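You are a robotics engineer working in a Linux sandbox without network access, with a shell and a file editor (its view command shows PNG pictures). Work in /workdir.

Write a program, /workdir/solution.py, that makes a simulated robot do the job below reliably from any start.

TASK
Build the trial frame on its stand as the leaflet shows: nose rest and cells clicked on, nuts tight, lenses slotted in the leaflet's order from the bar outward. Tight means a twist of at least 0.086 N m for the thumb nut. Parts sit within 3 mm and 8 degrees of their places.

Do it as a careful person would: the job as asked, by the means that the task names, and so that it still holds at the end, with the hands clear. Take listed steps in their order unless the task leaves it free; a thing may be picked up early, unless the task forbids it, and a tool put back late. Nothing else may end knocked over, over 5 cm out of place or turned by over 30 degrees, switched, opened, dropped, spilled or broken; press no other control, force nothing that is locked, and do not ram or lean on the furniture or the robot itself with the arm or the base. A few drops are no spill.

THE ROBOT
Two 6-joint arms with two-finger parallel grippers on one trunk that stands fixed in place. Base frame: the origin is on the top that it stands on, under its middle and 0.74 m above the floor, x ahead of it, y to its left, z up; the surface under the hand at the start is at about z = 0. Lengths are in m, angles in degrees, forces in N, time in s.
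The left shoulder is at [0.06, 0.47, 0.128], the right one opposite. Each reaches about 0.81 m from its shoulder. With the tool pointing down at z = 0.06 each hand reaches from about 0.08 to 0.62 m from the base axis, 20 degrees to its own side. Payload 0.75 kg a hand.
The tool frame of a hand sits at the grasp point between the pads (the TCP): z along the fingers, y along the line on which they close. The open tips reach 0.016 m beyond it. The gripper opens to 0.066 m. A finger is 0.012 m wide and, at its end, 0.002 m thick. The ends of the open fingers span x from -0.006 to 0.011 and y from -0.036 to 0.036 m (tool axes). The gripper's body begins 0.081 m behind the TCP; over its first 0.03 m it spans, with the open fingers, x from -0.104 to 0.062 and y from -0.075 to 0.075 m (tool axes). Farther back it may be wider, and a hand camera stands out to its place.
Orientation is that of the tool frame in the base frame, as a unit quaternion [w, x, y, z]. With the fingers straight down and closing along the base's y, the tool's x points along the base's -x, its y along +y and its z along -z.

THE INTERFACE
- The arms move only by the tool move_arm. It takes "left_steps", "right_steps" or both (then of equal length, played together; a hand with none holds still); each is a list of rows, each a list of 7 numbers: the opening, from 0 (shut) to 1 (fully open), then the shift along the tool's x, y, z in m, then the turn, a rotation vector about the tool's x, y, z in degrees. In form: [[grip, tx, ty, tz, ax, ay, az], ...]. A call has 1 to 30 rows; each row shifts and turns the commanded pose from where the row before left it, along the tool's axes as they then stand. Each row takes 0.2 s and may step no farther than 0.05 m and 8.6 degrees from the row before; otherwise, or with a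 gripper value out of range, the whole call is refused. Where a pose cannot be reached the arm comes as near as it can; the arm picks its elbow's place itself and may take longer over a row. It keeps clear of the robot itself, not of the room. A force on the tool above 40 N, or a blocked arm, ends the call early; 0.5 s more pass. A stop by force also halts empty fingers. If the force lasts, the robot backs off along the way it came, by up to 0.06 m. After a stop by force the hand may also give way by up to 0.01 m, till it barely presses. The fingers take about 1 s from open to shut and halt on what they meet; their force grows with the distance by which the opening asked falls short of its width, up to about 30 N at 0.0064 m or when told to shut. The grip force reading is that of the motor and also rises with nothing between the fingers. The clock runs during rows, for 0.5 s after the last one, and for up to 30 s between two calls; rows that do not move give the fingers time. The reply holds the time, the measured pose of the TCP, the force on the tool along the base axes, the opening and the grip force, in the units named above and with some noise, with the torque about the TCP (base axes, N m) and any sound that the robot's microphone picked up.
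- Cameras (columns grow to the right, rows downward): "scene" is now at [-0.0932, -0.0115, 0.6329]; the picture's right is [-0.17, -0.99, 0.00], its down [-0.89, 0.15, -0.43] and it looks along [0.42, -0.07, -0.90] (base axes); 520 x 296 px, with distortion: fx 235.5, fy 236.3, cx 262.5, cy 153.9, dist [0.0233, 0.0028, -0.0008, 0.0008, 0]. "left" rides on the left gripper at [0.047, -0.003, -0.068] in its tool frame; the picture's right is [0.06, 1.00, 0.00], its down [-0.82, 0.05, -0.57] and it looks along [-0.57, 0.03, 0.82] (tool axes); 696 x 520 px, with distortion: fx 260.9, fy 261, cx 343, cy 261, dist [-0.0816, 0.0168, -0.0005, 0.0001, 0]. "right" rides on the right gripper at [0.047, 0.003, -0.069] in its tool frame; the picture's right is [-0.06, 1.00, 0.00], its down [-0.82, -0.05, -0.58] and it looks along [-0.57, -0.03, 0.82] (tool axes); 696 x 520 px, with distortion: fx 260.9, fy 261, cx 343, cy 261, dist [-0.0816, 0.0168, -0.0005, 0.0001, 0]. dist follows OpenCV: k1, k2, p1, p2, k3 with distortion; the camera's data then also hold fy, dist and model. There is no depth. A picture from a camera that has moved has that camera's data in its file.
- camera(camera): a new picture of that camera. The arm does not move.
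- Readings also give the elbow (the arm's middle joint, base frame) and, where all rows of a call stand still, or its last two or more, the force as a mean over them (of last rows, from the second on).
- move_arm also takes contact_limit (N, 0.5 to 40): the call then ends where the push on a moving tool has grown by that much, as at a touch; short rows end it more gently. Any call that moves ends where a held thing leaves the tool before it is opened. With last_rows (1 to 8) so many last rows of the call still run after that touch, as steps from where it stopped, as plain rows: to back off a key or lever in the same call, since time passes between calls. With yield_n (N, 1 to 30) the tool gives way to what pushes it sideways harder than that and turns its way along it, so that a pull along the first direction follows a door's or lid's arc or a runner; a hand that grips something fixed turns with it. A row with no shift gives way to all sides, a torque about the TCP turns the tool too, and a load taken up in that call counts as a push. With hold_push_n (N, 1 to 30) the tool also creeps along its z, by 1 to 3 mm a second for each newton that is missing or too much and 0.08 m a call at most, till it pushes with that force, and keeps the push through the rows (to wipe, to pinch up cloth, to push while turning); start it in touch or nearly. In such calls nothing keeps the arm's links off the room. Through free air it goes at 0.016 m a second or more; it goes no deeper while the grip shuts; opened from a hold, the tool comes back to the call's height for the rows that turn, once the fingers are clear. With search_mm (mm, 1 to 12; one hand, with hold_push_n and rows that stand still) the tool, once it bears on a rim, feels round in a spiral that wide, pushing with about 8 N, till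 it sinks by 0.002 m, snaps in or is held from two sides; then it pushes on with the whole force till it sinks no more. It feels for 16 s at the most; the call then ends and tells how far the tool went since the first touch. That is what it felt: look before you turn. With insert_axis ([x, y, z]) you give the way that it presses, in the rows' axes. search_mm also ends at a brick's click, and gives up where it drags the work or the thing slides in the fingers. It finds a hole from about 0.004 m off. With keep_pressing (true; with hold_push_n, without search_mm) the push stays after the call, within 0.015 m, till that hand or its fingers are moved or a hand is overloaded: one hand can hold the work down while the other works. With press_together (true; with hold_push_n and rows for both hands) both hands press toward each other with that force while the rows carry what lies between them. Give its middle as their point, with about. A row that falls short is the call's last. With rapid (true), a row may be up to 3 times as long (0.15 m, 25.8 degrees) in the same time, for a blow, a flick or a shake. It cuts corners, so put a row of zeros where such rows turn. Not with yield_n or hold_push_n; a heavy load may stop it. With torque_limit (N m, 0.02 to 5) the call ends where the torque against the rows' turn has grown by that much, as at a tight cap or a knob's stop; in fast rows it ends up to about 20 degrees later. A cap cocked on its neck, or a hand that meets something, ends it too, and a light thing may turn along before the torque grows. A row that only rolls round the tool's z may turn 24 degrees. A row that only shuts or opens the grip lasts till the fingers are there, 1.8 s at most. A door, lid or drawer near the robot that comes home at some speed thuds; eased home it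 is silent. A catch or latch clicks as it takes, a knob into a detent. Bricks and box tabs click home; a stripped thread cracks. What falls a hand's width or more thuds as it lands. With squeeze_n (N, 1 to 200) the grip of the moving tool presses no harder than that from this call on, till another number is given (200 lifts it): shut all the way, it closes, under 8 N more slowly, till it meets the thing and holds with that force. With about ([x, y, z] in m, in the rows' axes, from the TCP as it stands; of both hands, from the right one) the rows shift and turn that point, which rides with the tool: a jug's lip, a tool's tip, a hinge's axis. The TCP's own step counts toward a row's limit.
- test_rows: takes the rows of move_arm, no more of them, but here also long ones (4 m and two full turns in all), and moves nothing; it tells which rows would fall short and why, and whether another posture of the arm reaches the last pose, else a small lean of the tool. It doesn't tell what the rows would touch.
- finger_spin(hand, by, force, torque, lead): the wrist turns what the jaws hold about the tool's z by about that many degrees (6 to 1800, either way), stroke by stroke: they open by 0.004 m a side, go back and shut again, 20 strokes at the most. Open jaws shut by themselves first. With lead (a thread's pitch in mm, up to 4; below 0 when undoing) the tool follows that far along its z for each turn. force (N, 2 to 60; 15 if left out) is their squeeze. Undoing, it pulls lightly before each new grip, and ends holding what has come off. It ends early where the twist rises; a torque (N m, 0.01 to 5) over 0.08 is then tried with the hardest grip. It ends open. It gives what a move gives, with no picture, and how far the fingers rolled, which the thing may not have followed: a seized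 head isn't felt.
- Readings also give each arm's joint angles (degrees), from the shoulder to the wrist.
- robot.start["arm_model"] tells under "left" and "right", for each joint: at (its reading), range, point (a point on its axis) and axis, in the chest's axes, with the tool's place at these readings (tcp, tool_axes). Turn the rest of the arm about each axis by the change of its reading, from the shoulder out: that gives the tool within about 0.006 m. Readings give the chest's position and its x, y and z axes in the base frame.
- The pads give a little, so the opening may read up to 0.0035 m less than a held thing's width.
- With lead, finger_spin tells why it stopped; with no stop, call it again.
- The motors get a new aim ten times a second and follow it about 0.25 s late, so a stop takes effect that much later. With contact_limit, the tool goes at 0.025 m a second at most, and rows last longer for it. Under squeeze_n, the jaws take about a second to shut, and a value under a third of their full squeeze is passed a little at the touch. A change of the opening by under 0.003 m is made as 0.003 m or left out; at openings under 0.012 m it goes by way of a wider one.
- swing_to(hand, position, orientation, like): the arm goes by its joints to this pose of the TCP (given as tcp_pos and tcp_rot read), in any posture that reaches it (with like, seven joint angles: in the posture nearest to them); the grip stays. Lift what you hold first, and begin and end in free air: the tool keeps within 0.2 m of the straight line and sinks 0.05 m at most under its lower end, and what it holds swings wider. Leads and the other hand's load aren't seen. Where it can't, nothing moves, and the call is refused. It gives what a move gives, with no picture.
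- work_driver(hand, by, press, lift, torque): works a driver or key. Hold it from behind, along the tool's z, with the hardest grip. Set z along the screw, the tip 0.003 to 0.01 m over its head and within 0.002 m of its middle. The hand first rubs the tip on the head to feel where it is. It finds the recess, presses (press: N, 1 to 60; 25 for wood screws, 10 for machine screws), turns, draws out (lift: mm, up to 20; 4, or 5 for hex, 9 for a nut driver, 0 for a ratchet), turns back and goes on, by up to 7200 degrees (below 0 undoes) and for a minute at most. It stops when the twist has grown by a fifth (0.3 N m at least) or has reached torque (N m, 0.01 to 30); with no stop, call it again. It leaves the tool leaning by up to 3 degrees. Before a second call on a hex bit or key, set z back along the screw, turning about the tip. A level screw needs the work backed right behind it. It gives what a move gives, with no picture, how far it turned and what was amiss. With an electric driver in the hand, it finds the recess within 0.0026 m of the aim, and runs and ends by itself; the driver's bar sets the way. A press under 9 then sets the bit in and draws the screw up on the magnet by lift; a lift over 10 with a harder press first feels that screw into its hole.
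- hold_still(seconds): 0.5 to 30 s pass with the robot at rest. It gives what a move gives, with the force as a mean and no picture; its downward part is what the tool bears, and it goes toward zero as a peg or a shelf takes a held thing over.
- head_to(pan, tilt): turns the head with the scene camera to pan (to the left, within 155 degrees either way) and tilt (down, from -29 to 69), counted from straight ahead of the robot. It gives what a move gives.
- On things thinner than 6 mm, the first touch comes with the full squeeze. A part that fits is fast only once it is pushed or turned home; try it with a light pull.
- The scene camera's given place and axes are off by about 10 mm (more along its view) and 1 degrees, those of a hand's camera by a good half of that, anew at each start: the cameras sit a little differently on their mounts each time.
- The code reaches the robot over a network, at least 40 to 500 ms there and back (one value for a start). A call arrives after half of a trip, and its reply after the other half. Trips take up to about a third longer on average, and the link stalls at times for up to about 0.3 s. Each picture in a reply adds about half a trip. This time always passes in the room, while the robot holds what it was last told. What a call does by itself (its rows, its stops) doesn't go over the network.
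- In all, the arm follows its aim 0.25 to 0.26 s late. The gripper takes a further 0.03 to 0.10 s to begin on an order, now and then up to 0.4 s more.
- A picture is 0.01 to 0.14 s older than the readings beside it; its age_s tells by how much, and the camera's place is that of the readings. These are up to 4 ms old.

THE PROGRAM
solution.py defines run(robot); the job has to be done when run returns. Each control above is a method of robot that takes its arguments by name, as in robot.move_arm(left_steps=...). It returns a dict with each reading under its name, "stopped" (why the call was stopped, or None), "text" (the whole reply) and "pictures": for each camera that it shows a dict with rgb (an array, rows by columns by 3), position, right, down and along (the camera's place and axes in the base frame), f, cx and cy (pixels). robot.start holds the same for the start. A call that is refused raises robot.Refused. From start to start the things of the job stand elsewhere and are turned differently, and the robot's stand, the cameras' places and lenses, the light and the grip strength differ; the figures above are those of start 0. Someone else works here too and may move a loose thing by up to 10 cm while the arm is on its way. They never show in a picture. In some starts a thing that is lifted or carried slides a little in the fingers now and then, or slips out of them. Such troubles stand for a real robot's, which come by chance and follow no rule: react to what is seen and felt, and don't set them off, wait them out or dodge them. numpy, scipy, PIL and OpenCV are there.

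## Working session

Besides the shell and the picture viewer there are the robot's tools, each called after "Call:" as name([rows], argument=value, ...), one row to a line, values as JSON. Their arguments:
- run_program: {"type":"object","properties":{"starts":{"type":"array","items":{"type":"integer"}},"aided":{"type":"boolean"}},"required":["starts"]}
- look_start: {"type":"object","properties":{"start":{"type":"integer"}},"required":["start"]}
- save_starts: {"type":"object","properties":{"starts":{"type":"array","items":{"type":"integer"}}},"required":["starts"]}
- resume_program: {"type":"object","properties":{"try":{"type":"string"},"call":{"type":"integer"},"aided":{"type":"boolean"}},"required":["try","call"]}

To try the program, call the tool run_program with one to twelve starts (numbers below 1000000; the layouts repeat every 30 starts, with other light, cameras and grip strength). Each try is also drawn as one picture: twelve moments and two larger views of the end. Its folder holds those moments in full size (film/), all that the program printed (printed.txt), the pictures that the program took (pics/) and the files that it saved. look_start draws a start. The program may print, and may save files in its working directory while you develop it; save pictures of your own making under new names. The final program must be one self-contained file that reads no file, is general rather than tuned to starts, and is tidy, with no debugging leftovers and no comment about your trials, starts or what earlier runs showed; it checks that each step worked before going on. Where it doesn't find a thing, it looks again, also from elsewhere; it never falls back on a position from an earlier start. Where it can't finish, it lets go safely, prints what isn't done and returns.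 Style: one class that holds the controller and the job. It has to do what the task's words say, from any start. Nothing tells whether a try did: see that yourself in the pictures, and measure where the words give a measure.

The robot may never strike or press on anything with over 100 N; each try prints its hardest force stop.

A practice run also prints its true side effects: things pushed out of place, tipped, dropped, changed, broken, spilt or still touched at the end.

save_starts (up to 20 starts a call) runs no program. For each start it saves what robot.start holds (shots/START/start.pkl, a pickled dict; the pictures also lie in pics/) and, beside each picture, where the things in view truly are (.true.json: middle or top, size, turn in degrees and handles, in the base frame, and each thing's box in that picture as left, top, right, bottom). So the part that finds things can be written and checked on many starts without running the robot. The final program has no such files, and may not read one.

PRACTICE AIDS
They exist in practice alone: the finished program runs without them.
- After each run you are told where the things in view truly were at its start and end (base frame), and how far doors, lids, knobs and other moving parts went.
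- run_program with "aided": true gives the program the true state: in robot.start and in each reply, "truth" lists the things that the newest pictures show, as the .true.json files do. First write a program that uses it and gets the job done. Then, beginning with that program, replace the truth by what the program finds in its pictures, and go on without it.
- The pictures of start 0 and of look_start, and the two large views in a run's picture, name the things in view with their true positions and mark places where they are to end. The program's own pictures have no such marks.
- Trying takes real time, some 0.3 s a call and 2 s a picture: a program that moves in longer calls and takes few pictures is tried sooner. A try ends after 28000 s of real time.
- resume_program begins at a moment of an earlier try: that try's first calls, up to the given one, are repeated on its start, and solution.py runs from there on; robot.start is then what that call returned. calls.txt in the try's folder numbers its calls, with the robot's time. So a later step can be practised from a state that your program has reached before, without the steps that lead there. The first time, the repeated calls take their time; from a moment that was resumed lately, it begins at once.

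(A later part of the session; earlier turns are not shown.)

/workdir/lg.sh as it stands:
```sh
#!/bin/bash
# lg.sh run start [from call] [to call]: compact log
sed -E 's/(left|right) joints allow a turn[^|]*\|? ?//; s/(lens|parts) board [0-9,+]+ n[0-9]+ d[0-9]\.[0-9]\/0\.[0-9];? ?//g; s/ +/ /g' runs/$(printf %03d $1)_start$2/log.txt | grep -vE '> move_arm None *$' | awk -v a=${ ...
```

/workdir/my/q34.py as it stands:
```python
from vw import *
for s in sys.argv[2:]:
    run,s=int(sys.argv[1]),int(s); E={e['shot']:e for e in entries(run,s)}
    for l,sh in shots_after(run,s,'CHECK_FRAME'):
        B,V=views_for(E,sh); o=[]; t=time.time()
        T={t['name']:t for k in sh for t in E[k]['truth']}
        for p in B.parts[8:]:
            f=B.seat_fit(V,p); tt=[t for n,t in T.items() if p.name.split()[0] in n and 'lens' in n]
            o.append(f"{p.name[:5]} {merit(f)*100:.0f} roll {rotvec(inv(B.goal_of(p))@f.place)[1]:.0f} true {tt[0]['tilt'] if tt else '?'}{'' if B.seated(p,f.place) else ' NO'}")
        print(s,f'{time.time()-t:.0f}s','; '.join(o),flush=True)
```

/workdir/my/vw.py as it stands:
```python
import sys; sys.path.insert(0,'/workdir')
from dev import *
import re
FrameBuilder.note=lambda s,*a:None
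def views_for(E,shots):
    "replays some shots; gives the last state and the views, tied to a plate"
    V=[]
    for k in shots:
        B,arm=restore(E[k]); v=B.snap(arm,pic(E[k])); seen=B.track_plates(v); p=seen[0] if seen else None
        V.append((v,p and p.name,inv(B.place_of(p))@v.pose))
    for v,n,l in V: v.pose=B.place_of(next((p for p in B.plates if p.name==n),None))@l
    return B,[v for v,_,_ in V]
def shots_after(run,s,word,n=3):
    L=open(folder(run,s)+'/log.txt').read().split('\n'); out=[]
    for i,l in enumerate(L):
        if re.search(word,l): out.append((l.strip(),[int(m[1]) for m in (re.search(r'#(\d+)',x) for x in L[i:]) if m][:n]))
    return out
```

```bash
cd /workdir && (timeout 560 python my/q34.py 25 67 78 75 65 &  timeout 560 python my/q34.py 25 68 70 71 73 74; wait) 2>&1 | cut -c1-250
```

```text
67 3s red l 57 roll -24 true ?; black 41 roll -7 true ?; yello 53 roll -7 true ?; blue  59 roll 4 true ?; green 59 roll -0 true ?; white 62 roll 3 true ?
68 3s red l 47 roll -7 true ?; black 41 roll -7 true ?; yello 52 roll 6 true ?; blue  55 roll 5 true ?; green 49 roll -5 true ?; white 49 roll -6 true ?
78 3s red l 53 roll 25 true ?; black 40 roll 8 true ?; yello 43 roll -4 true ?; blue  56 roll -5 true ?; green 54 roll -7 true ?; white 58 roll -5 true ?
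70 3s red l 49 roll -5 true ?; black 39 roll -8 true ?; yello 49 roll -7 true ?; blue  51 roll -20 true ?; green 47 roll -7 true ?; white 56 roll -7 true ?
75 4s red l 58 roll -8 true ?; black 42 roll -28 true ?; yello 51 roll -6 true ?; blue  51 roll -14 true ?; green 54 roll -6 true ?; white 40 roll 25 true ?
71 3s red l 54 roll -6 true ?; black 40 roll -5 true ?; yello 49 roll -2 true ?; blue  57 roll -4 true ?; green 55 roll -7 true ?; white 58 roll 7 true ?
65 3s red l 56 roll -6 true ?; black 46 roll -6 true ?; yello 57 roll 5 true ?; blue  56 roll -6 true ?; green 59 roll 6 true ?; white 57 roll 6 true ?
73 3s red l 55 roll 5 true ?; black 42 roll -5 true ?; yello 51 roll -4 true ?; blue  59 roll 1 true ?; green 51 roll 5 true ?; white 52 roll 3 true ?
74 3s red l 49 roll 7 true ?; black 43 roll 4 true ?; yello 63 roll -4 true ?; blue  60 roll -5 true ?; green 52 roll 3 true ?; white 59 roll 3 true ?
```

Call:
run_program(starts=[85,86,87,88,89,61,62,63,64,66,69,79], aided=true)

```text
start 85: the program ran to its end; ended at 1257 s after 873 calls; force stops 0; side effects: none; picture: runs/030_start85/film.png
truly, at the start (base frame, m): trial frame stand middle [0.276, -0.073, 0.041], turned -22.0 degrees; bridge bar middle [0.388, -0.343, 0.032], turned -104.0 degrees; side arm middle [0.321, 0.233, 0.033], turned -90.0 degrees; side arm middle [0.321, 0.195, 0.033], turned -90.0 degrees; minus sphere lens middle [0.32, -0.325, 0.038], turned -104.0 degrees; plus sphere lens middle [0.276, -0.251, 0.038], turned -104.0 degrees; minus cylinder lens middle [0.247, -0.371, 0.038], turned -104.0 degrees; plus cylinder lens middle [0.335, -0.265, 0.038], turned -104.0 degrees; filter lens middle [0.262, -0.311, 0.038], turned -104.0 degrees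; prism lens middle [0.306, -0.385, 0.038], turned -104.0 degrees; nose rest middle [0.275, 0.091, 0.016], turned -91.0 degrees; lens cell middle [0.407, 0.143, 0.028], turned -72.0 degrees; thumb nut middle [0.224, 0.194, 0.014], turned -44.0 degrees; lens cell middle [0.323, 0.098, 0.042], turned -90.0 degrees; thumb nut middle [0.227, 0.145, 0.014], turned 164.0 degrees; frame parts board middle [0.322, 0.153, 0.035], turned -90.0 degrees
truly, at the end (base frame, m): trial frame stand middle [0.278, -0.069, 0.041], turned -22.0 degrees; bridge bar middle [0.267, -0.096, 0.076], turned -22.0 degrees; side arm middle [0.226, -0.011, 0.067], turned -22.0 degrees; side arm middle [0.356, -0.063, 0.067], turned -22.0 degrees; minus sphere lens middle [0.231, -0.096, 0.051], turned -22.0 degrees; plus sphere lens middle [0.293, -0.121, 0.051], turned -22.0 degrees; minus cylinder lens middle [0.228, -0.102, 0.051], turned -22.0 degrees; plus cylinder lens middle [0.29, -0.127, 0.051], turned -22.0 degrees; filter lens middle [0.229, -0.109, 0.051], turned -22.0 degrees; prism lens middle [0.288, -0.133, 0.051], turned -22.0 degrees; nose rest middle [0.269, -0.091, 0.062], turned -22.0 degrees; lens cell middle [0.292, -0.119, 0.048], turned -22.0 degrees; thumb nut middle [0.332, -0.123, 0.086], turned 158.0 degrees; lens cell middle [0.233, -0.095, 0.048], turned -22.0 degrees; thumb nut middle [0.202, -0.07, 0.086], turned 88.0 degrees; orange t-shirt middle [0.302, 0.387, 0.028], its own corners (two of the hem, then the upper outer ends) [[0.239, 0.405, 0.002], [0.268, 0.318, 0.002], [0.298, 0.291, 0.001], [0.258, 0.469, 0.001]], the middle of its top edge [0.402, 0.366, 0.002], 20% lying open

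start 86: the program ran to its end; ended at 1593 s after 1037 calls; force stops 0; side effects: none; picture: runs/030_start86/film.png
truly, at the start (base frame, m): trial frame stand middle [0.31, -0.005, 0.041], turned -2.0 degrees; bridge bar middle [0.373, -0.243, 0.032], turned -102.0 degrees; side arm middle [0.313, 0.327, 0.033], turned -87.0 degrees; side arm middle [0.315, 0.289, 0.033], turned -87.0 degrees; minus sphere lens middle [0.305, -0.226, 0.038], turned -102.0 degrees; plus sphere lens middle [0.259, -0.153, 0.038], turned -102.0 degrees; plus cylinder lens middle [0.318, -0.166, 0.038], turned -102.0 degrees; filter lens middle [0.246, -0.214, 0.038], turned -102.0 degrees; prism lens middle [0.292, -0.287, 0.038], turned -102.0 degrees; nose rest middle [0.225, 0.146, 0.014], turned -154.0 degrees; lens cell middle [0.386, 0.164, 0.02], turned -129.0 degrees; thumb nut middle [0.411, 0.262, 0.014], turned 59.0 degrees; lens cell middle [0.322, 0.192, 0.042], turned -87.0 degrees; thumb nut middle [0.362, 0.26, 0.014], turned -2.0 degrees; trial lens board middle [0.312, -0.23, 0.012], turned -102.0 degrees; frame parts board middle [0.318, 0.247, 0.035], turned -87.0 degrees
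truly, at the end (base frame, m): trial frame stand middle [0.31, -0.003, 0.041], turned -2.0 degrees; bridge bar middle [0.31, -0.033, 0.076], turned -2.0 degrees; side arm middle [0.382, 0.029, 0.067], turned -2.0 degrees; side arm middle [0.242, 0.032, 0.067], turned -2.0 degrees; minus sphere lens middle [0.275, -0.045, 0.051], turned -2.0 degrees; plus sphere lens middle [0.339, -0.046, 0.051], turned -2.0 degrees; minus cylinder lens middle [0.278, -0.052, 0.051], turned -2.0 degrees; plus cylinder lens middle [0.339, -0.053, 0.051], turned -2.0 degrees; filter lens middle [0.275, -0.059, 0.051], turned -2.0 degrees; prism lens middle [0.342, -0.061, 0.051], turned -2.0 degrees; nose rest middle [0.31, -0.027, 0.062], turned -2.0 degrees; lens cell middle [0.341, -0.045, 0.048], turned -2.0 degrees; thumb nut middle [0.24, -0.031, 0.086], turned 106.0 degrees; lens cell middle [0.277, -0.043, 0.048], turned -2.0 degrees; thumb nut middle [0.38, -0.035, 0.086], turned 148.0 degrees; orange t-shirt middle [0.302, 0.487, 0.028], its own corners (two of the hem, then the upper outer ends) [[0.239, 0.505, 0.002], [0.267, 0.418, 0.002], [0.298, 0.391, 0.001], [0.258, 0.569, 0.001]], the middle of its top edge [0.401, 0.466, 0.002], 20% lying open

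start 87: the program ran to its end; ended at 2073 s after 1148 calls; force stops 0; side effects: none; picture: runs/030_start87/film.png
truly, at the start (base frame, m): trial frame stand middle [0.338, 0.012, 0.041], turned -176.0 degrees; bridge bar middle [0.386, -0.233, 0.032], turned -96.0 degrees; side arm middle [0.338, 0.337, 0.033], turned -90.0 degrees; side arm middle [0.338, 0.299, 0.033], turned -90.0 degrees; minus sphere lens middle [0.316, -0.223, 0.038], turned -96.0 degrees; plus sphere lens middle [0.263, -0.155, 0.038], turned -96.0 degrees; minus cylinder lens middle [0.25, -0.278, 0.038], turned -96.0 degrees; plus cylinder lens middle [0.323, -0.162, 0.038], turned -96.0 degrees; filter lens middle [0.257, -0.217, 0.038], turned -96.0 degrees; prism lens middle [0.309, -0.285, 0.038], turned -96.0 degrees; nose rest middle [0.272, 0.191, 0.04], turned -90.0 degrees; lens cell middle [0.401, 0.255, 0.028], turned -112.0 degrees; thumb nut middle [0.277, 0.241, 0.014], turned -87.0 degrees; lens cell middle [0.324, 0.156, 0.028], turned -3.0 degrees; thumb nut middle [0.397, 0.133, 0.006], turned -48.0 degrees; trial lens board middle [0.324, -0.226, 0.012], turned -96.0 degrees
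truly, at the end (base frame, m): trial frame stand middle [0.338, 0.011, 0.041], turned -176.0 degrees; bridge bar middle [0.336, 0.04, 0.076], turned -176.0 degrees; side arm middle [0.41, -0.019, 0.067], turned -176.0 degrees; side arm middle [0.27, -0.028, 0.067], turned -177.0 degrees; minus sphere lens middle [0.365, 0.055, 0.051], turned -177.0 degrees; plus sphere lens middle [0.305, 0.051, 0.051], turned -176.0 degrees; minus cylinder lens middle [0.366, 0.062, 0.051], turned -177.0 degrees; plus cylinder lens middle [0.301, 0.058, 0.051], turned -176.0 degrees; filter lens middle [0.364, 0.069, 0.051], turned -177.0 degrees; prism lens middle [0.301, 0.065, 0.051], turned -176.0 degrees; nose rest middle [0.336, 0.035, 0.062], turned -177.0 degrees; lens cell middle [0.303, 0.05, 0.048], turned -176.0 degrees; thumb nut middle [0.405, 0.045, 0.086], turned -116.0 degrees; lens cell middle [0.367, 0.054, 0.048], turned -177.0 degrees; thumb nut middle [0.266, 0.036, 0.086], turned -80.0 degrees; orange t-shirt middle [0.302, 0.487, 0.028], its own corners (two of the hem, then the upper outer ends) [[0.239, 0.505, 0.002], [0.268, 0.418, 0.002], [0.298, 0.391, 0.001], [0.258, 0.569, 0.001]], the middle of its top edge [0.402, 0.466, 0.002], 20% lying open

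start 88: the program ran to its end; ended at 2471 s after 1449 calls; force stops 0; side effects: none; picture: runs/030_start88/film.png
truly, at the start (base frame, m): trial frame stand middle [0.326, 0.017, 0.041], turned -168.0 degrees; bridge bar middle [0.385, -0.232, 0.032], turned -92.0 degrees; side arm middle [0.414, 0.263, 0.01], turned -88.0 degrees; side arm middle [0.321, 0.295, 0.033], turned -90.0 degrees; minus sphere lens middle [0.315, -0.228, 0.038], turned -92.0 degrees; plus sphere lens middle [0.257, -0.164, 0.038], turned -92.0 degrees; minus cylinder lens middle [0.253, -0.288, 0.038], turned -92.0 degrees; plus cylinder lens middle [0.317, -0.166, 0.038], turned -92.0 degrees; filter lens middle [0.255, -0.226, 0.038], turned -92.0 degrees; prism lens middle [0.313, -0.29, 0.038], turned -92.0 degrees; nose rest middle [0.256, 0.187, 0.04], turned -90.0 degrees; lens cell middle [0.405, 0.147, 0.018], turned -44.0 degrees; thumb nut middle [0.305, 0.141, 0.006], turned 71.0 degrees; lens cell middle [0.323, 0.198, 0.042], turned -90.0 degrees; thumb nut middle [0.211, 0.2, 0.007], turned 89.0 degrees; frame parts board middle [0.322, 0.253, 0.035], turned -90.0 degrees
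truly, at the end (base frame, m): trial frame stand middle [0.325, 0.011, 0.041], turned -167.0 degrees; bridge bar middle [0.318, 0.04, 0.076], turned -167.0 degrees; side arm middle [0.264, -0.037, 0.067], turned -167.0 degrees; side arm middle [0.401, -0.005, 0.067], turned -167.0 degrees; minus sphere lens middle [0.348, 0.06, 0.051], turned -166.0 degrees; plus sphere lens middle [0.286, 0.046, 0.051], turned -167.0 degrees; minus cylinder lens middle [0.346, 0.067, 0.051], turned -166.0 degrees; plus cylinder lens middle [0.284, 0.053, 0.051], turned -167.0 degrees; filter lens middle [0.344, 0.074, 0.051], turned -166.0 degrees; prism lens middle [0.282, 0.06, 0.051], turned -167.0 degrees; nose rest middle [0.319, 0.035, 0.062], turned -167.0 degrees; lens cell middle [0.284, 0.044, 0.048], turned -167.0 degrees; thumb nut middle [0.482, 0.063, 0.008], turned -172.0 degrees; lens cell middle [0.346, 0.059, 0.048], turned -166.0 degrees; thumb nut middle [0.25, 0.024, 0.086], turned 152.0 degrees; orange t-shirt middle [0.302, 0.487, 0.028], its own corners (two of the hem, then the upper outer ends) [[0.239, 0.505, 0.002], [0.267, 0.418, 0.002], [0.298, 0.391, 0.001], [0.258, 0.569, 0.001]], the middle of its top edge [0.401, 0.466, 0.002], 20% lying open

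start 89: the program ran to its end; ended at 1857 s after 1085 calls; force stops 0; side effects: trial temple0 is still touched; picture: runs/030_start89/film.png
truly, at the start (base frame, m): trial frame stand middle [0.256, -0.023, 0.041], turned 174.0 degrees; bridge bar middle [0.383, -0.25, 0.032], turned -79.0 degrees; side arm middle [0.334, 0.29, 0.033], turned -90.0 degrees; side arm middle [0.334, 0.252, 0.033], turned -90.0 degrees; minus sphere lens middle [0.314, -0.261, 0.038], turned -79.0 degrees; plus sphere lens middle [0.243, -0.212, 0.038], turned -79.0 degrees; minus cylinder lens middle [0.266, -0.333, 0.038], turned -79.0 degrees; plus cylinder lens middle [0.302, -0.2, 0.038], turned -79.0 degrees; filter lens middle [0.255, -0.272, 0.038], turned -79.0 degrees; prism lens middle [0.325, -0.322, 0.038], turned -79.0 degrees; nose rest middle [0.263, 0.172, 0.016], turned 159.0 degrees; lens cell middle [0.402, 0.155, 0.042], turned -90.0 degrees; thumb nut middle [0.414, 0.222, 0.014], turned -116.0 degrees; lens cell middle [0.336, 0.155, 0.042], turned -90.0 degrees; thumb nut middle [0.393, 0.091, 0.006], turned 72.0 degrees; trial lens board middle [0.322, -0.262, 0.012], turned -79.0 degrees
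truly, at the end (base frame, m): trial frame stand middle [0.251, -0.031, 0.041], turned 175.0 degrees; bridge bar middle [0.256, -0.392, 0.246], turned -158.0 degrees; side arm middle [0.328, -0.431, 0.259], turned -173.0 degrees; side arm middle [0.217, -0.477, 0.228], turned -159.0 degrees; minus sphere lens middle [0.286, -0.37, 0.229], turned -157.0 degrees; plus sphere lens middle [0.23, -0.392, 0.213], turned -159.0 degrees; minus cylinder lens middle [0.283, -0.363, 0.228], turned -157.0 degrees; plus cylinder lens middle [0.227, -0.385, 0.212], turned -159.0 degrees; filter lens middle [0.282, -0.357, 0.227], turned -158.0 degrees; prism lens middle [0.225, -0.379, 0.212], turned -159.0 degrees; nose rest middle [0.262, -0.398, 0.234], turned -158.0 degrees; lens cell middle [0.231, -0.394, 0.211], turned -158.0 degrees; thumb nut middle [0.316, -0.367, 0.274], turned -84.0 degrees; lens cell middle [0.288, -0.371, 0.227], turned -158.0 degrees; thumb nut middle [0.19, -0.417, 0.239], turned 171.0 degrees; orange t-shirt middle [0.302, 0.437, 0.028], its own corners (two of the hem, then the upper outer ends) [[0.239, 0.455, 0.002], [0.268, 0.368, 0.002], [0.298, 0.341, 0.001], [0.258, 0.519, 0.001]], the middle of its top edge [0.402, 0.416, 0.002], 20% lying open
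Not done: bar, left side arm. Last trouble: there is no room to put the left side arm down

start 61: the program ran to its end; ended at 1937 s after 1154 calls; force stops 0; side effects: none; picture: runs/030_start61/film.png
truly, at the start (base frame, m): trial frame stand middle [0.244, -0.026, 0.041], turned -12.0 degrees; bridge bar middle [0.367, -0.31, 0.032], turned -109.0 degrees; side arm middle [0.321, 0.283, 0.033], turned -90.0 degrees; side arm middle [0.321, 0.245, 0.033], turned -90.0 degrees; minus sphere lens middle [0.301, -0.286, 0.038], turned -109.0 degrees; plus sphere lens middle [0.264, -0.208, 0.038], turned -109.0 degrees; minus cylinder lens middle [0.225, -0.325, 0.038], turned -109.0 degrees; plus cylinder lens middle [0.321, -0.227, 0.038], turned -109.0 degrees; filter lens middle [0.244, -0.267, 0.038], turned -109.0 degrees; prism lens middle [0.282, -0.344, 0.038], turned -109.0 degrees; nose rest middle [0.398, 0.201, 0.016], turned 69.0 degrees; lens cell middle [0.427, 0.125, 0.018], turned 141.0 degrees; lens cell middle [0.323, 0.148, 0.042], turned -90.0 degrees; thumb nut middle [0.252, 0.115, 0.014], turned 147.0 degrees; frame parts board middle [0.322, 0.203, 0.035], turned -90.0 degrees; trial frame leaflet middle [0.586, -0.031, 0.133], turned -87.0 degrees
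truly, at the end (base frame, m): trial frame stand middle [0.245, -0.024, 0.041], turned -12.0 degrees; bridge bar middle [0.238, -0.053, 0.076], turned -12.0 degrees; side arm middle [0.321, -0.006, 0.067], turned -13.0 degrees; side arm middle [0.183, 0.023, 0.067], turned -12.0 degrees; minus sphere lens middle [0.202, -0.058, 0.051], turned -13.0 degrees; plus sphere lens middle [0.266, -0.072, 0.051], turned -12.0 degrees; minus cylinder lens middle [0.204, -0.066, 0.051], turned -13.0 degrees; plus cylinder lens middle [0.264, -0.079, 0.051], turned -12.0 degrees; filter lens middle [0.199, -0.072, 0.051], turned -13.0 degrees; prism lens middle [0.265, -0.086, 0.051], turned -12.0 degrees; nose rest middle [0.239, -0.048, 0.062], turned -11.0 degrees; lens cell middle [0.267, -0.071, 0.048], turned -12.0 degrees; thumb nut middle [0.307, -0.068, 0.086], turned -132.0 degrees; lens cell middle [0.204, -0.058, 0.048], turned -13.0 degrees; thumb nut middle [0.17, -0.039, 0.086], turned 52.0 degrees; orange t-shirt middle [0.302, 0.437, 0.028], its own corners (two of the hem, then the upper outer ends) [[0.239, 0.455, 0.002], [0.267, 0.368, 0.002], [0.298, 0.341, 0.001], [0.258, 0.519, 0.001]], the middle of its top edge [0.401, 0.416, 0.002], 20% lying open

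start 62: the program ran to its end; ended at 1745 s after 1086 calls; force stops 0; side effects: none; picture: runs/030_start62/film.png
truly, at the start (base frame, m): trial frame stand middle [0.344, 0.017, 0.041], turned 77.0 degrees; bridge bar middle [0.379, -0.24, 0.032], turned -96.0 degrees; side arm middle [0.3, 0.327, 0.033], turned -86.0 degrees; side arm middle [0.303, 0.289, 0.033], turned -86.0 degrees; minus sphere lens middle [0.31, -0.231, 0.038], turned -96.0 degrees; plus sphere lens middle [0.256, -0.163, 0.038], turned -96.0 degrees; minus cylinder lens middle [0.244, -0.287, 0.038], turned -96.0 degrees; plus cylinder lens middle [0.316, -0.169, 0.038], turned -96.0 degrees; filter lens middle [0.25, -0.225, 0.038], turned -96.0 degrees; prism lens middle [0.303, -0.293, 0.038], turned -96.0 degrees; nose rest middle [0.225, 0.214, 0.016], turned -176.0 degrees; lens cell middle [0.379, 0.198, 0.042], turned -86.0 degrees; thumb nut middle [0.374, 0.248, 0.014], turned 131.0 degrees; lens cell middle [0.313, 0.193, 0.042], turned -86.0 degrees; thumb nut middle [0.317, 0.254, 0.014], turned 43.0 degrees; trial lens board middle [0.317, -0.234, 0.012], turned -96.0 degrees
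truly, at the end (base frame, m): trial frame stand middle [0.345, 0.017, 0.041], turned 77.0 degrees; bridge bar middle [0.373, 0.011, 0.076], turned 77.0 degrees; side arm middle [0.326, 0.093, 0.067], turned 77.0 degrees; side arm middle [0.295, -0.044, 0.067], turned 77.0 degrees; minus sphere lens middle [0.379, -0.025, 0.051], turned 77.0 degrees; plus sphere lens middle [0.393, 0.04, 0.051], turned 77.0 degrees; minus cylinder lens middle [0.386, -0.024, 0.051], turned 77.0 degrees; plus cylinder lens middle [0.399, 0.037, 0.051], turned 77.0 degrees; filter lens middle [0.393, -0.026, 0.051], turned 77.0 degrees; prism lens middle [0.406, 0.035, 0.051], turned 77.0 degrees; nose rest middle [0.368, 0.012, 0.062], turned 77.0 degrees; lens cell middle [0.391, 0.039, 0.048], turned 77.0 degrees; thumb nut middle [0.358, -0.058, 0.086], turned -162.0 degrees; lens cell middle [0.378, -0.023, 0.048], turned 77.0 degrees; thumb nut middle [0.389, 0.079, 0.086], turned 28.0 degrees; orange t-shirt middle [0.302, 0.487, 0.028], its own corners (two of the hem, then the upper outer ends) [[0.239, 0.505, 0.002], [0.267, 0.418, 0.002], [0.298, 0.391, 0.001], [0.258, 0.569, 0.001]], the middle of its top edge [0.401, 0.466, 0.002], 20% lying open

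start 63: the program ran to its end; ended at 1803 s after 1301 calls; force stops 2, the hardest at 58 N; side effects: none; picture: runs/030_start63/film.png
truly, at the start (base frame, m): trial frame stand middle [0.345, 0.018, 0.041], turned 74.0 degrees; bridge bar middle [0.394, -0.225, 0.032], turned -96.0 degrees; side arm middle [0.321, 0.333, 0.033], turned -90.0 degrees; side arm middle [0.321, 0.295, 0.033], turned -90.0 degrees; minus sphere lens middle [0.325, -0.216, 0.038], turned -96.0 degrees; plus sphere lens middle [0.271, -0.148, 0.038], turned -96.0 degrees; minus cylinder lens middle [0.259, -0.271, 0.038], turned -96.0 degrees; plus cylinder lens middle [0.331, -0.154, 0.038], turned -96.0 degrees; filter lens middle [0.265, -0.209, 0.038], turned -96.0 degrees; prism lens middle [0.318, -0.277, 0.038], turned -96.0 degrees; nose rest middle [0.193, 0.207, 0.009], turned -168.0 degrees; lens cell middle [0.38, 0.158, 0.02], turned -88.0 degrees; thumb nut middle [0.247, 0.251, 0.014], turned -90.0 degrees; lens cell middle [0.3, 0.198, 0.028], turned -170.0 degrees; thumb nut middle [0.344, 0.264, 0.014], turned -164.0 degrees; trial lens board middle [0.332, -0.218, 0.012], turned -96.0 degrees
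truly, at the end (base frame, m): trial frame stand middle [0.345, 0.018, 0.041], turned 74.0 degrees; bridge bar middle [0.373, 0.009, 0.076], turned 74.0 degrees; side arm middle [0.331, 0.094, 0.067], turned 74.0 degrees; side arm middle [0.293, -0.04, 0.067], turned 74.0 degrees; minus sphere lens middle [0.376, -0.026, 0.051], turned 75.0 degrees; plus sphere lens middle [0.395, 0.037, 0.051], turned 73.0 degrees; minus cylinder lens middle [0.384, -0.025, 0.051], turned 75.0 degrees; plus cylinder lens middle [0.401, 0.033, 0.051], turned 73.0 degrees; filter lens middle [0.39, -0.03, 0.051], turned 75.0 degrees; prism lens middle [0.408, 0.034, 0.051], turned 73.0 degrees; nose rest middle [0.368, 0.011, 0.062], turned 74.0 degrees; lens cell middle [0.375, -0.024, 0.048], turned 75.0 degrees; thumb nut middle [0.353, -0.058, 0.086], turned -151.0 degrees; lens cell middle [0.393, 0.037, 0.048], turned 73.0 degrees; thumb nut middle [0.393, 0.076, 0.086], turned 68.0 degrees; orange t-shirt middle [0.302, 0.487, 0.028], its own corners (two of the hem, then the upper outer ends) [[0.239, 0.505, 0.002], [0.267, 0.418, 0.002], [0.298, 0.391, 0.001], [0.258, 0.569, 0.001]], the middle of its top edge [0.401, 0.466, 0.002], 20% lying open

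start 64: the program ran to its end; ended at 1581 s after 1026 calls; force stops 0; side effects: none; picture: runs/030_start64/film.png
truly, at the start (base frame, m): trial frame stand middle [0.237, 0.022, 0.041], turned -158.0 degrees; bridge bar middle [0.378, -0.246, 0.032], turned -99.0 degrees; side arm middle [0.321, 0.333, 0.033], turned -90.0 degrees; side arm middle [0.321, 0.295, 0.033], turned -90.0 degrees; minus sphere lens middle [0.309, -0.233, 0.038], turned -99.0 degrees; plus sphere lens middle [0.26, -0.162, 0.038], turned -99.0 degrees; minus cylinder lens middle [0.24, -0.284, 0.038], turned -99.0 degrees; plus cylinder lens middle [0.32, -0.171, 0.038], turned -99.0 degrees; filter lens middle [0.25, -0.223, 0.038], turned -99.0 degrees; prism lens middle [0.299, -0.294, 0.038], turned -99.0 degrees; nose rest middle [0.334, 0.17, 0.016], turned -41.0 degrees; lens cell middle [0.392, 0.234, 0.028], turned 113.0 degrees; thumb nut middle [0.253, 0.231, 0.014], turned 8.0 degrees; lens cell middle [0.327, 0.242, 0.028], turned -93.0 degrees; thumb nut middle [0.223, 0.288, 0.014], turned 118.0 degrees; frame parts board middle [0.322, 0.253, 0.035], turned -90.0 degrees
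truly, at the end (base frame, m): trial frame stand middle [0.236, 0.019, 0.041], turned -157.0 degrees; bridge bar middle [0.225, 0.046, 0.076], turned -157.0 degrees; side arm middle [0.185, -0.04, 0.067], turned -158.0 degrees; side arm middle [0.314, 0.014, 0.067], turned -157.0 degrees; minus sphere lens middle [0.252, 0.071, 0.051], turned -158.0 degrees; plus sphere lens middle [0.189, 0.045, 0.051], turned -157.0 degrees; minus cylinder lens middle [0.246, 0.076, 0.051], turned -158.0 degrees; plus cylinder lens middle [0.19, 0.053, 0.051], turned -157.0 degrees; filter lens middle [0.243, 0.083, 0.051], turned -158.0 degrees; prism lens middle [0.184, 0.058, 0.051], turned -157.0 degrees; nose rest middle [0.228, 0.041, 0.062], turned -156.0 degrees; lens cell middle [0.191, 0.045, 0.048], turned -157.0 degrees; thumb nut middle [0.29, 0.073, 0.086], turned -132.0 degrees; lens cell middle [0.25, 0.069, 0.048], turned -158.0 degrees; orange t-shirt middle [0.302, 0.487, 0.028], its own corners (two of the hem, then the upper outer ends) [[0.239, 0.505, 0.002], [0.267, 0.418, 0.002], [0.298, 0.391, 0.001], [0.258, 0.569, 0.001]], the middle of its top edge [0.401, 0.466, 0.002], 20% lying open; frame parts board middle [0.322, 0.253, 0.035], turned -90.0 degrees

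start 66: the program ran to its end; ended at 1568 s after 1035 calls; force stops 0; side effects: none; picture: runs/030_start66/film.png
truly, at the start (base frame, m): trial frame stand middle [0.241, -0.077, 0.041], turned 155.0 degrees; bridge bar middle [0.379, -0.347, 0.032], turned -107.0 degrees; side arm middle [0.313, 0.24, 0.033], turned 80.0 degrees; side arm middle [0.327, 0.197, 0.033], turned -94.0 degrees; minus sphere lens middle [0.313, -0.325, 0.038], turned -107.0 degrees; plus sphere lens middle [0.273, -0.248, 0.038], turned -107.0 degrees; minus cylinder lens middle [0.238, -0.367, 0.038], turned -107.0 degrees; plus cylinder lens middle [0.331, -0.266, 0.038], turned -107.0 degrees; filter lens middle [0.255, -0.308, 0.038], turned -107.0 degrees; prism lens middle [0.295, -0.384, 0.038], turned -107.0 degrees; nose rest middle [0.396, 0.029, 0.012], turned -73.0 degrees; lens cell middle [0.405, 0.14, 0.028], turned 6.0 degrees; thumb nut middle [0.344, 0.158, 0.014], turned -77.0 degrees; lens cell middle [0.323, 0.1, 0.042], turned -94.0 degrees; thumb nut middle [0.4, 0.079, 0.014], turned 32.0 degrees; frame parts board middle [0.326, 0.155, 0.035], turned -94.0 degrees
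truly, at the end (base frame, m): trial frame stand middle [0.238, -0.085, 0.041], turned 157.0 degrees; bridge bar middle [0.249, -0.057, 0.076], turned 157.0 degrees; side arm middle [0.159, -0.089, 0.067], turned 157.0 degrees; side arm middle [0.288, -0.143, 0.067], turned 157.0 degrees; minus sphere lens middle [0.285, -0.059, 0.051], turned 157.0 degrees; plus sphere lens middle [0.227, -0.034, 0.051], turned 157.0 degrees; minus cylinder lens middle [0.285, -0.052, 0.051], turned 157.0 degrees; plus cylinder lens middle [0.226, -0.026, 0.051], turned 157.0 degrees; filter lens middle [0.287, -0.045, 0.051], turned 157.0 degrees; prism lens middle [0.229, -0.019, 0.051], turned 157.0 degrees; nose rest middle [0.247, -0.063, 0.062], turned 157.0 degrees; lens cell middle [0.224, -0.034, 0.048], turned 157.0 degrees; thumb nut middle [0.313, -0.085, 0.086], turned 20.0 degrees; lens cell middle [0.283, -0.06, 0.048], turned 157.0 degrees; thumb nut middle [0.185, -0.03, 0.086], turned 110.0 degrees; orange t-shirt middle [0.302, 0.387, 0.028], its own corners (two of the hem, then the upper outer ends) [[0.239, 0.405, 0.002], [0.268, 0.318, 0.002], [0.298, 0.291, 0.001], [0.258, 0.469, 0.001]], the middle of its top edge [0.402, 0.366, 0.002], 20% lying open

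start 69: the program ran to its end; ended at 1995 s after 1339 calls; force stops 0; side effects: none; picture: runs/030_start69/film.png
truly, at the start (base frame, m): trial frame stand middle [0.229, -0.033, 0.041], turned -174.0 degrees; bridge bar middle [0.384, -0.294, 0.032], turned -100.0 degrees; side arm middle [0.321, 0.283, 0.033], turned -90.0 degrees; side arm middle [0.321, 0.245, 0.033], turned -90.0 degrees; minus sphere lens middle [0.315, -0.28, 0.038], turned -100.0 degrees; plus sphere lens middle [0.267, -0.209, 0.038], turned -100.0 degrees; minus cylinder lens middle [0.245, -0.331, 0.038], turned -100.0 degrees; plus cylinder lens middle [0.326, -0.219, 0.038], turned -100.0 degrees; filter lens middle [0.256, -0.27, 0.038], turned -100.0 degrees; prism lens middle [0.304, -0.341, 0.038], turned -100.0 degrees; nose rest middle [0.234, 0.113, 0.014], turned -102.0 degrees; lens cell middle [0.388, 0.197, 0.028], turned 19.0 degrees; thumb nut middle [0.259, 0.177, 0.014], turned 78.0 degrees; lens cell middle [0.421, 0.12, 0.019], turned 159.0 degrees; thumb nut middle [0.349, 0.113, 0.014], turned -62.0 degrees; trial lens board middle [0.323, -0.283, 0.012], turned -100.0 degrees
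truly, at the end (base frame, m): trial frame stand middle [0.229, -0.036, 0.041], turned -173.0 degrees; bridge bar middle [0.225, -0.006, 0.076], turned -173.0 degrees; side arm middle [0.302, -0.061, 0.067], turned -173.0 degrees; side arm middle [0.163, -0.077, 0.067], turned -173.0 degrees; minus sphere lens middle [0.254, 0.011, 0.051], turned -173.0 degrees; plus sphere lens middle [0.194, 0.004, 0.051], turned -174.0 degrees; minus cylinder lens middle [0.255, 0.018, 0.051], turned -173.0 degrees; plus cylinder lens middle [0.189, 0.01, 0.051], turned -173.0 degrees; filter lens middle [0.254, 0.024, 0.051], turned -173.0 degrees; prism lens middle [0.192, 0.018, 0.051], turned -173.0 degrees; nose rest middle [0.226, -0.011, 0.062], turned -174.0 degrees; lens cell middle [0.256, 0.01, 0.048], turned -173.0 degrees; thumb nut middle [0.156, -0.014, 0.086], turned -143.0 degrees; lens cell middle [0.192, 0.002, 0.048], turned -173.0 degrees; thumb nut middle [0.295, 0.003, 0.086], turned 91.0 degrees; orange t-shirt middle [0.302, 0.437, 0.028], its own corners (two of the hem, then the upper outer ends) [[0.239, 0.455, 0.002], [0.267, 0.368, 0.002], [0.298, 0.341, 0.001], [0.258, 0.519, 0.001]], the middle of its top edge [0.401, 0.416, 0.002], 20% lying open

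start 79: the program ran to its end; ended at 2038 s after 1186 calls; force stops 0; side effects: none; picture: runs/030_start79/film.png
truly, at the start (base frame, m): trial frame stand middle [0.335, 0.025, 0.041], turned 5.0 degrees; bridge bar middle [0.392, -0.22, 0.032], turned -91.0 degrees; side arm middle [0.322, 0.338, 0.034], turned -95.0 degrees; side arm middle [0.306, 0.301, 0.033], turned -91.0 degrees; minus sphere lens middle [0.322, -0.216, 0.038], turned -91.0 degrees; plus sphere lens middle [0.263, -0.153, 0.038], turned -91.0 degrees; minus cylinder lens middle [0.26, -0.277, 0.038], turned -91.0 degrees; plus cylinder lens middle [0.323, -0.154, 0.038], turned -91.0 degrees; filter lens middle [0.262, -0.215, 0.038], turned -91.0 degrees; prism lens middle [0.32, -0.278, 0.038], turned -91.0 degrees; nose rest middle [0.313, 0.261, 0.016], turned 93.0 degrees; lens cell middle [0.396, 0.204, 0.028], turned 76.0 degrees; thumb nut middle [0.248, 0.149, 0.007], turned -1.0 degrees; lens cell middle [0.305, 0.204, 0.042], turned -91.0 degrees; thumb nut middle [0.308, 0.137, 0.006], turned -179.0 degrees; frame parts board middle [0.306, 0.259, 0.035], turned -91.0 degrees
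truly, at the end (base frame, m): trial frame stand middle [0.335, 0.027, 0.041], turned 5.0 degrees; bridge bar middle [0.337, -0.002, 0.076], turned 5.0 degrees; side arm middle [0.401, 0.066, 0.067], turned 5.0 degrees; side arm middle [0.262, 0.056, 0.067], turned 4.0 degrees; minus cylinder lens middle [0.305, -0.025, 0.051], turned 4.0 degrees; plus cylinder lens middle [0.371, -0.02, 0.051], turned 4.0 degrees; filter lens middle [0.305, -0.032, 0.051], turned 4.0 degrees; prism lens middle [0.37, -0.027, 0.051], turned 4.0 degrees; nose rest middle [0.336, 0.003, 0.062], turned 4.0 degrees; lens cell middle [0.37, -0.011, 0.048], turned 4.0 degrees; thumb nut middle [0.17, 0.008, 0.007], turned -71.0 degrees; lens cell middle [0.306, -0.017, 0.048], turned 4.0 degrees; thumb nut middle [0.267, -0.008, 0.086], turned 23.0 degrees; orange t-shirt middle [0.302, 0.487, 0.028], its own corners (two of the hem, then the upper outer ends) [[0.239, 0.505, 0.002], [0.268, 0.418, 0.002], [0.298, 0.391, 0.001], [0.258, 0.569, 0.001]], the middle of its top edge [0.402, 0.466, 0.002], 20% lying open; frame parts board middle [0.306, 0.259, 0.035], turned -91.0 degrees; trial lens board middle [0.327, -0.218, 0.012], turned -91.0 degrees
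```

```bash
cd /workdir; cat ev.sh c.sh; for s in 88 79; do echo == $s; M=6000 ./ev.sh 30 $s; done
```

```text
#!/bin/bash
# ev.sh run start [from to]: one-line event list
./lg.sh $1 $2 $3 $4 | grep -E "^c[0-9]+ +([A-Z_]{4,}|twists|>)|^[A-Za-z]*Error|^ *File" | grep -vE "PLAN|RECOVER|PARK|SEARCH|snap *$|None stops so far|None (left|right) hand out of reach" | sed -E 's/ grasp.*//; s/ ?\[.*//; s/(PICK|INSERT|LAY_DOWN) (l|r)(eft|ight) /\1 \2 /; s/SETBACK the /!/; s/left /L/g; s/right /R/g; s/side arm/arm/; s/nose rest/nose/; s/ lens//; s/EXAMINE/ex/; s/INSERT/ins/; s/PICK/pk/; s/PUSH_HOME/push/; s/RUN_DOWN/run/; s/HAND_OVER/ho/; s/LAY_DOWN/lay/; s/TIGHTEN/tight/; s/STRAIGHTEN/str/; s/(twists [0-9]+).* ([-0-9]+ [-0-9]+ [-0-9]+)$/\1:\2/' | cut -c1-90 | awk '{if($2=="pk"||$2=="ex"||$2=="run"||$2=="tight"||$2=="twists"||$2=="LOSE"||$2=="FIND"){$1=""}; printf "%s;", $0}' | cut -c1-${M:-2500}; echo
#!/bin/bash
# c.sh run start from to [width]: very compact log
W=${5:-140} ./lg.sh $1 $2 $3 $4 | grep -vE "PLAN|RECOVER|PARK|None stops so far|None (left|right) hand out of reach" | sed -E 's/stand [0-9,]+ n[0-9]+ d[0-4]\.[0-9.\/]+; ?//; s/^c[0-9]+ +(lower|press|aside)/\1/; s/\[0\. 0\. 0\. 0\. 0\. 0\.\] //; s/ -?0\. ?\]/]/g' | awk '/^(lower|press|aside)/{printf "%s; ",$0; next} {print}'
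== 88
c0 SURVEY; pk r bar;c36 ins r bar; pk l nose;c71 ins l nose; pk l Lcell;c109 ins l Lcell;c131 push Lcell; ex Rcell; pk l Rcell;c181 ho Rcell;c198 ins r Rcell; pk l Larm;c235 ins l Larm; ex Rarm; pk l Rarm;c290 ins l Rarm; ex Lnut; pk l Lnut;c335 ins l Lnut;c391 > move_arm None heard: thud; ex Lnut; LOSE Lnut; FIND Lnut; ex Lnut;c413 MAKE_WAY Lnut; ex Lnut;c419 MAKE_WAY Lnut; ex Lnut;c426 MAKE_WAY Lnut; ex Lnut; LOSE Lnut; FIND Lnut; ex Lnut; LOSE Lnut;c503 !Lnut is nowhere to be seen; FIND Lnut; ex Lnut; LOSE Lnut; ex Lnut; LOSE Lnut;c584 !Lnut is nowhere to be seen; FIND Lnut; ex Lnut; LOSE Lnut; ex Lnut; LOSE Lnut;c665 SKIPPED Lnut the Lnut is nowhere to be seen; ex Rnut; pk l Rnut;c684 !Rnut is not between the fingers as it should be; ex Rnut; pk l Rnut;c694 !Rnut does not show; ex Rnut; pk l Rnut;c715 ins l Rnut; run Rnut; run Rnut; tight Rnut; twists 27:11 15 17; pk r red;c861 ins r red; pk r black;c898 ins r black; pk r yellow;c942 ins r yellow; pk r blue;c980 ins r blue; pk r green;c1013 ins r green; pk r white;c1067 ins r white;c1097 str Lcell;c1114 str Lcell;c1130 str Rcell;c1146 str Rcell;c1168 CHECK_FRAME; ex Larm; pk l Larm;c1197 ins l Larm; FIND Lnut; ex Lnut; LOSE Lnut;c1288 SKIPPED Lnut the Lnut is nowhere to be seen;c1288 CHECK_FRAME; FIND Lnut; ex Lnut; LOSE Lnut;c1366 SKIPPED Lnut the Lnut is nowhere to be seen;c1366 CHECK_FRAME; FIND Lnut; ex Lnut; LOSE Lnut;c1447 SKIPPED Lnut the Lnut is nowhere to be seen;

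== 79
c0 SURVEY; pk r bar;c36 ins r bar; ex nose; pk l nose;c85 ho nose;c102 ins r nose; pk l Lcell;c151 ins l Lcell; ex Rcell; pk l Rcell;c200 ho Rcell;c218 ins r Rcell; pk l Larm;c256 ins l Larm; ex Rarm; pk l Rarm;c299 ins l Rarm; ex Lnut; pk l Lnut;c349 ins l Lnut; run Lnut; run Lnut; tight Lnut; twists 32:11 13 15; ex Rnut; pk l Rnut;c500 !Rnut does not show; ex Rnut; LOSE Rnut; FIND Rnut; ex Rnut; pk l Rnut;c534 ho Rnut;c540 !Rnut does not show;c540 REVIEW_LOAD left;c543 ho Rnut;c549 !Rnut does not show;c549 REVIEW_LOAD left;c552 ho Rnut;c559 !Rnut does not show;c559 REVIEW_LOAD left;c562 ho Rnut;c569 !Rnut does not show;c569 REVIEW_LOAD left;c569 SET_ASIDE left; LOSE Rnut; FIND Rnut; ex Rnut; LOSE Rnut;c653 SKIPPED Rnut the Rnut is nowhere to be seen; pk r red;c673 ins r red; pk r black;c704 ins r black; pk r yellow;c740 ins r yellow; pk r blue;c772 ins r blue; ex blue; pk r green;c811 ins r green; pk r white;c855 ins r white;c873 str Lcell;c895 str Lcell;c911 str Rcell;c933 str Rcell;c949 CHECK_FRAME; FIND Rnut; ex Rnut; LOSE Rnut;c1026 SKIPPED Rnut the Rnut is nowhere to be seen;c1026 CHECK_FRAME; FIND Rnut; ex Rnut; LOSE Rnut;c1105 SKIPPED Rnut the Rnut is nowhere to be seen;c1105 CHECK_FRAME; FIND Rnut; ex Rnut; LOSE Rnut;c1184 SKIPPED Rnut the Rnut is nowhere to be seen;
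```

```bash
cd /workdir && ./c.sh 30 88 310 430 200 | cut -c1-1500; K=nut,stand python tr.py 30 88 | head -40 | cut -c1-200
```

```text
c311 #67 L 
c313 #68 L 
c315 #69 L stand 53,58 n338 d2.1/0.4
c315 best left nut 1 0.53 [311.1 141.6 5.7] up [0. 0. 1.]
c315 best left nut 24 0.54 [311.2 141.5 5.7] up [-0. 0. 1.]
c315 PICK left left nut grasp[0. 0. 8.5]z[ 0. -0. -1.]y[1. 0.] [ 0. 0. 0. 0. 0. 60.] 39.60
c317 #70 L left nut 52,53 n46 d1.8/0.3
c319 #71 L left nut 54,55 n70 d0.6/0.2
aside [1.3]; aside [0.4]; lower 0.88 -0.19 [ 0.9 -1.2 1.7] [ 0.2 -0.5]; c333 opening 13.90
c335 #72 L parts board 61,60 n485 d3.1/1.0; left nut 58,60 n52 d0.3/0.0
c335 INSERT left left nut 29.60
c337 #73 L left nut 42,45 n51 d0.2/0.0; bar 43,44 n299 d0.4/2.4
c339 #74 L left nut 47,50 n52 d0.1/0.0; bar 47,48 n322 d0.2/1.3
c345 #75 L left nut 43,43 n52 d0.0/0.0; bar 50,51 n310 d0.3/0.6
aside [0.9]; c352 #76 L left nut 43,45 n52 d0.0/0.0; bar 51,51 n309 d0.2/0.1
aside [1.1]; aside [1.1]; lower 8.47 11.34 [-3.7 5.5 6.7] [ 0.4 0.9 -0.1]; lower 5.47 11.26 [ 4.6 -6. 12.7] [ 0. 1.3 -0.1]; lower 1.99 4.26 [ 1.9 -1.3 4.6] [ 0.5 -0.1]; lower -1.01 3.88 [-0.7 0.8 8.5] [0. 0.5]; lower -4.01 3.78 [ 4.9 -7. 11.4] [-0.5 0.8]; lower 2.00 4.22 [ 8.1 -8.7 3.4] [-0.3 -0.7]; lower -1.00 3.62 [ 4.5 -4.6 13.4] [-0.4 1.4]; lower 2.00 4.31 [ 5.6 -6.9 1.7] [ 0.3 -0.4]; lower -1.00 3.85 [-1.4 1.7 8. ] [0.1 0.9]; lower 2.00 4.21 [-2. 1. 2.7] [ 0.1 0.2]; lower -1.00 1.77 [ 1.9 -2.4 2.4] [-0.4 0.7]; lower -3.77 -0.26 [ 6.3 -8.8 3.8] [-0.5 1.6]; lower -4.57 0.20 [ 6.5 -8.2 4.1] [-0.2 0.8]; lower -5.77 0.32 [ 6. -8.4 3.5] [0.1 0.3]; lower -7.09 0.11 [-0.9 0.4 6.7] [-0.1 1.2]; c391 > move_arm None heard: thud
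c393 #77 L bar 52,51 n265 d0.5/0.1; !left nut 1,1 n63
c393 sits False [0. 0. 4.2] 0.00 [4.2]
c393 EXAMINE left nut
c395 #78 L stand 54,55 n380 d0.4/0.1
c398 #79 L 
c400 #80 L stand 66,65 n599 d0.4/0.2
c400 LOSE left nut
c400 FIND left nut
c400 SEARCH [left nut] [393.6 60.7] 130
c402 #81 L stand 62,61 n607 d0.2/0.0
c404 #82 L 
c406 #83 L stand 62,63 n388 d0.4/0.1
c406 best left nut 24 0.37 [488.3 60.6 4.7] up [-0. -0. 1.]
c406 EXAMINE left nut
c408 #84 L 
c410 #85 L 
c413 #86 L 
c413 best left nut 1 0.35 [486.5 61. 6.1] up [ 0. -0. 1.]
c413 best left nut 12 0.34 [487.3 60.3 8.6] up [-0. 1.]
c413 MAKE_WAY left nut
c413 EXAMINE left nut
c415 #87 L 
c417 #88 L !stand 25 n119
c419 #89 L stand 64,64 n681 d0.4/0.1
c419 best left nut 1 0.40 [486.5 61. 5.6] up [ 0. -0. 1.]
c419 best left nut 12 0.43 [486.7 62.3 8.2] up [-0. 1.]
c419 MAKE_WAY left nut
c419 EXAMINE left nut
c421 #90 L 
c423 #91 L 
c426 #92 L 
c426 best left nut 1 0.45 [486.7 62.2 8.7] up [-0. 1.]
c426 best left nut 12 0.33 [487.4 59.7 8.7] up [-0. 1.]
c426 MAKE_WAY left nut
c426 EXAMINE left nut
c428 #93 L 
c430 #94 L !stand 32 n130
#0 c [calibrate] STAND(326,17,-168.0)
#75 c345 [insert] nutL(-72,-30,97 y-111 t0)
#76 c352 [insert] nutL(-71,-29,100 y-111 t0)
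#218 c725 [insert] nutR(69,-31,96 y-37 t1)
#219 c734 [check_fit] nutR(69,-29,90 y-37 t0)
#222 c766 [check_fit] nutR(70,-30,88 y-30 t0)
#225 c796 [check_fit] nutR(69,-31,86 y36 t0)
#228 c846 [check_fit] nutR(69,-30,86 y-42 t0)
#235 c882 [check_fit] STAND(326,15,-168.0)
#243 c924 [check_fit] STAND(325,13,-167.0)
#249 c953 [insert] nutR(70,-31,86 y-42 t2)
#250 c959 [check_fit] nutR(70,-31,86 y-42 t0)
#257 c998 [check_fit] STAND(325,11,-167.0)
```

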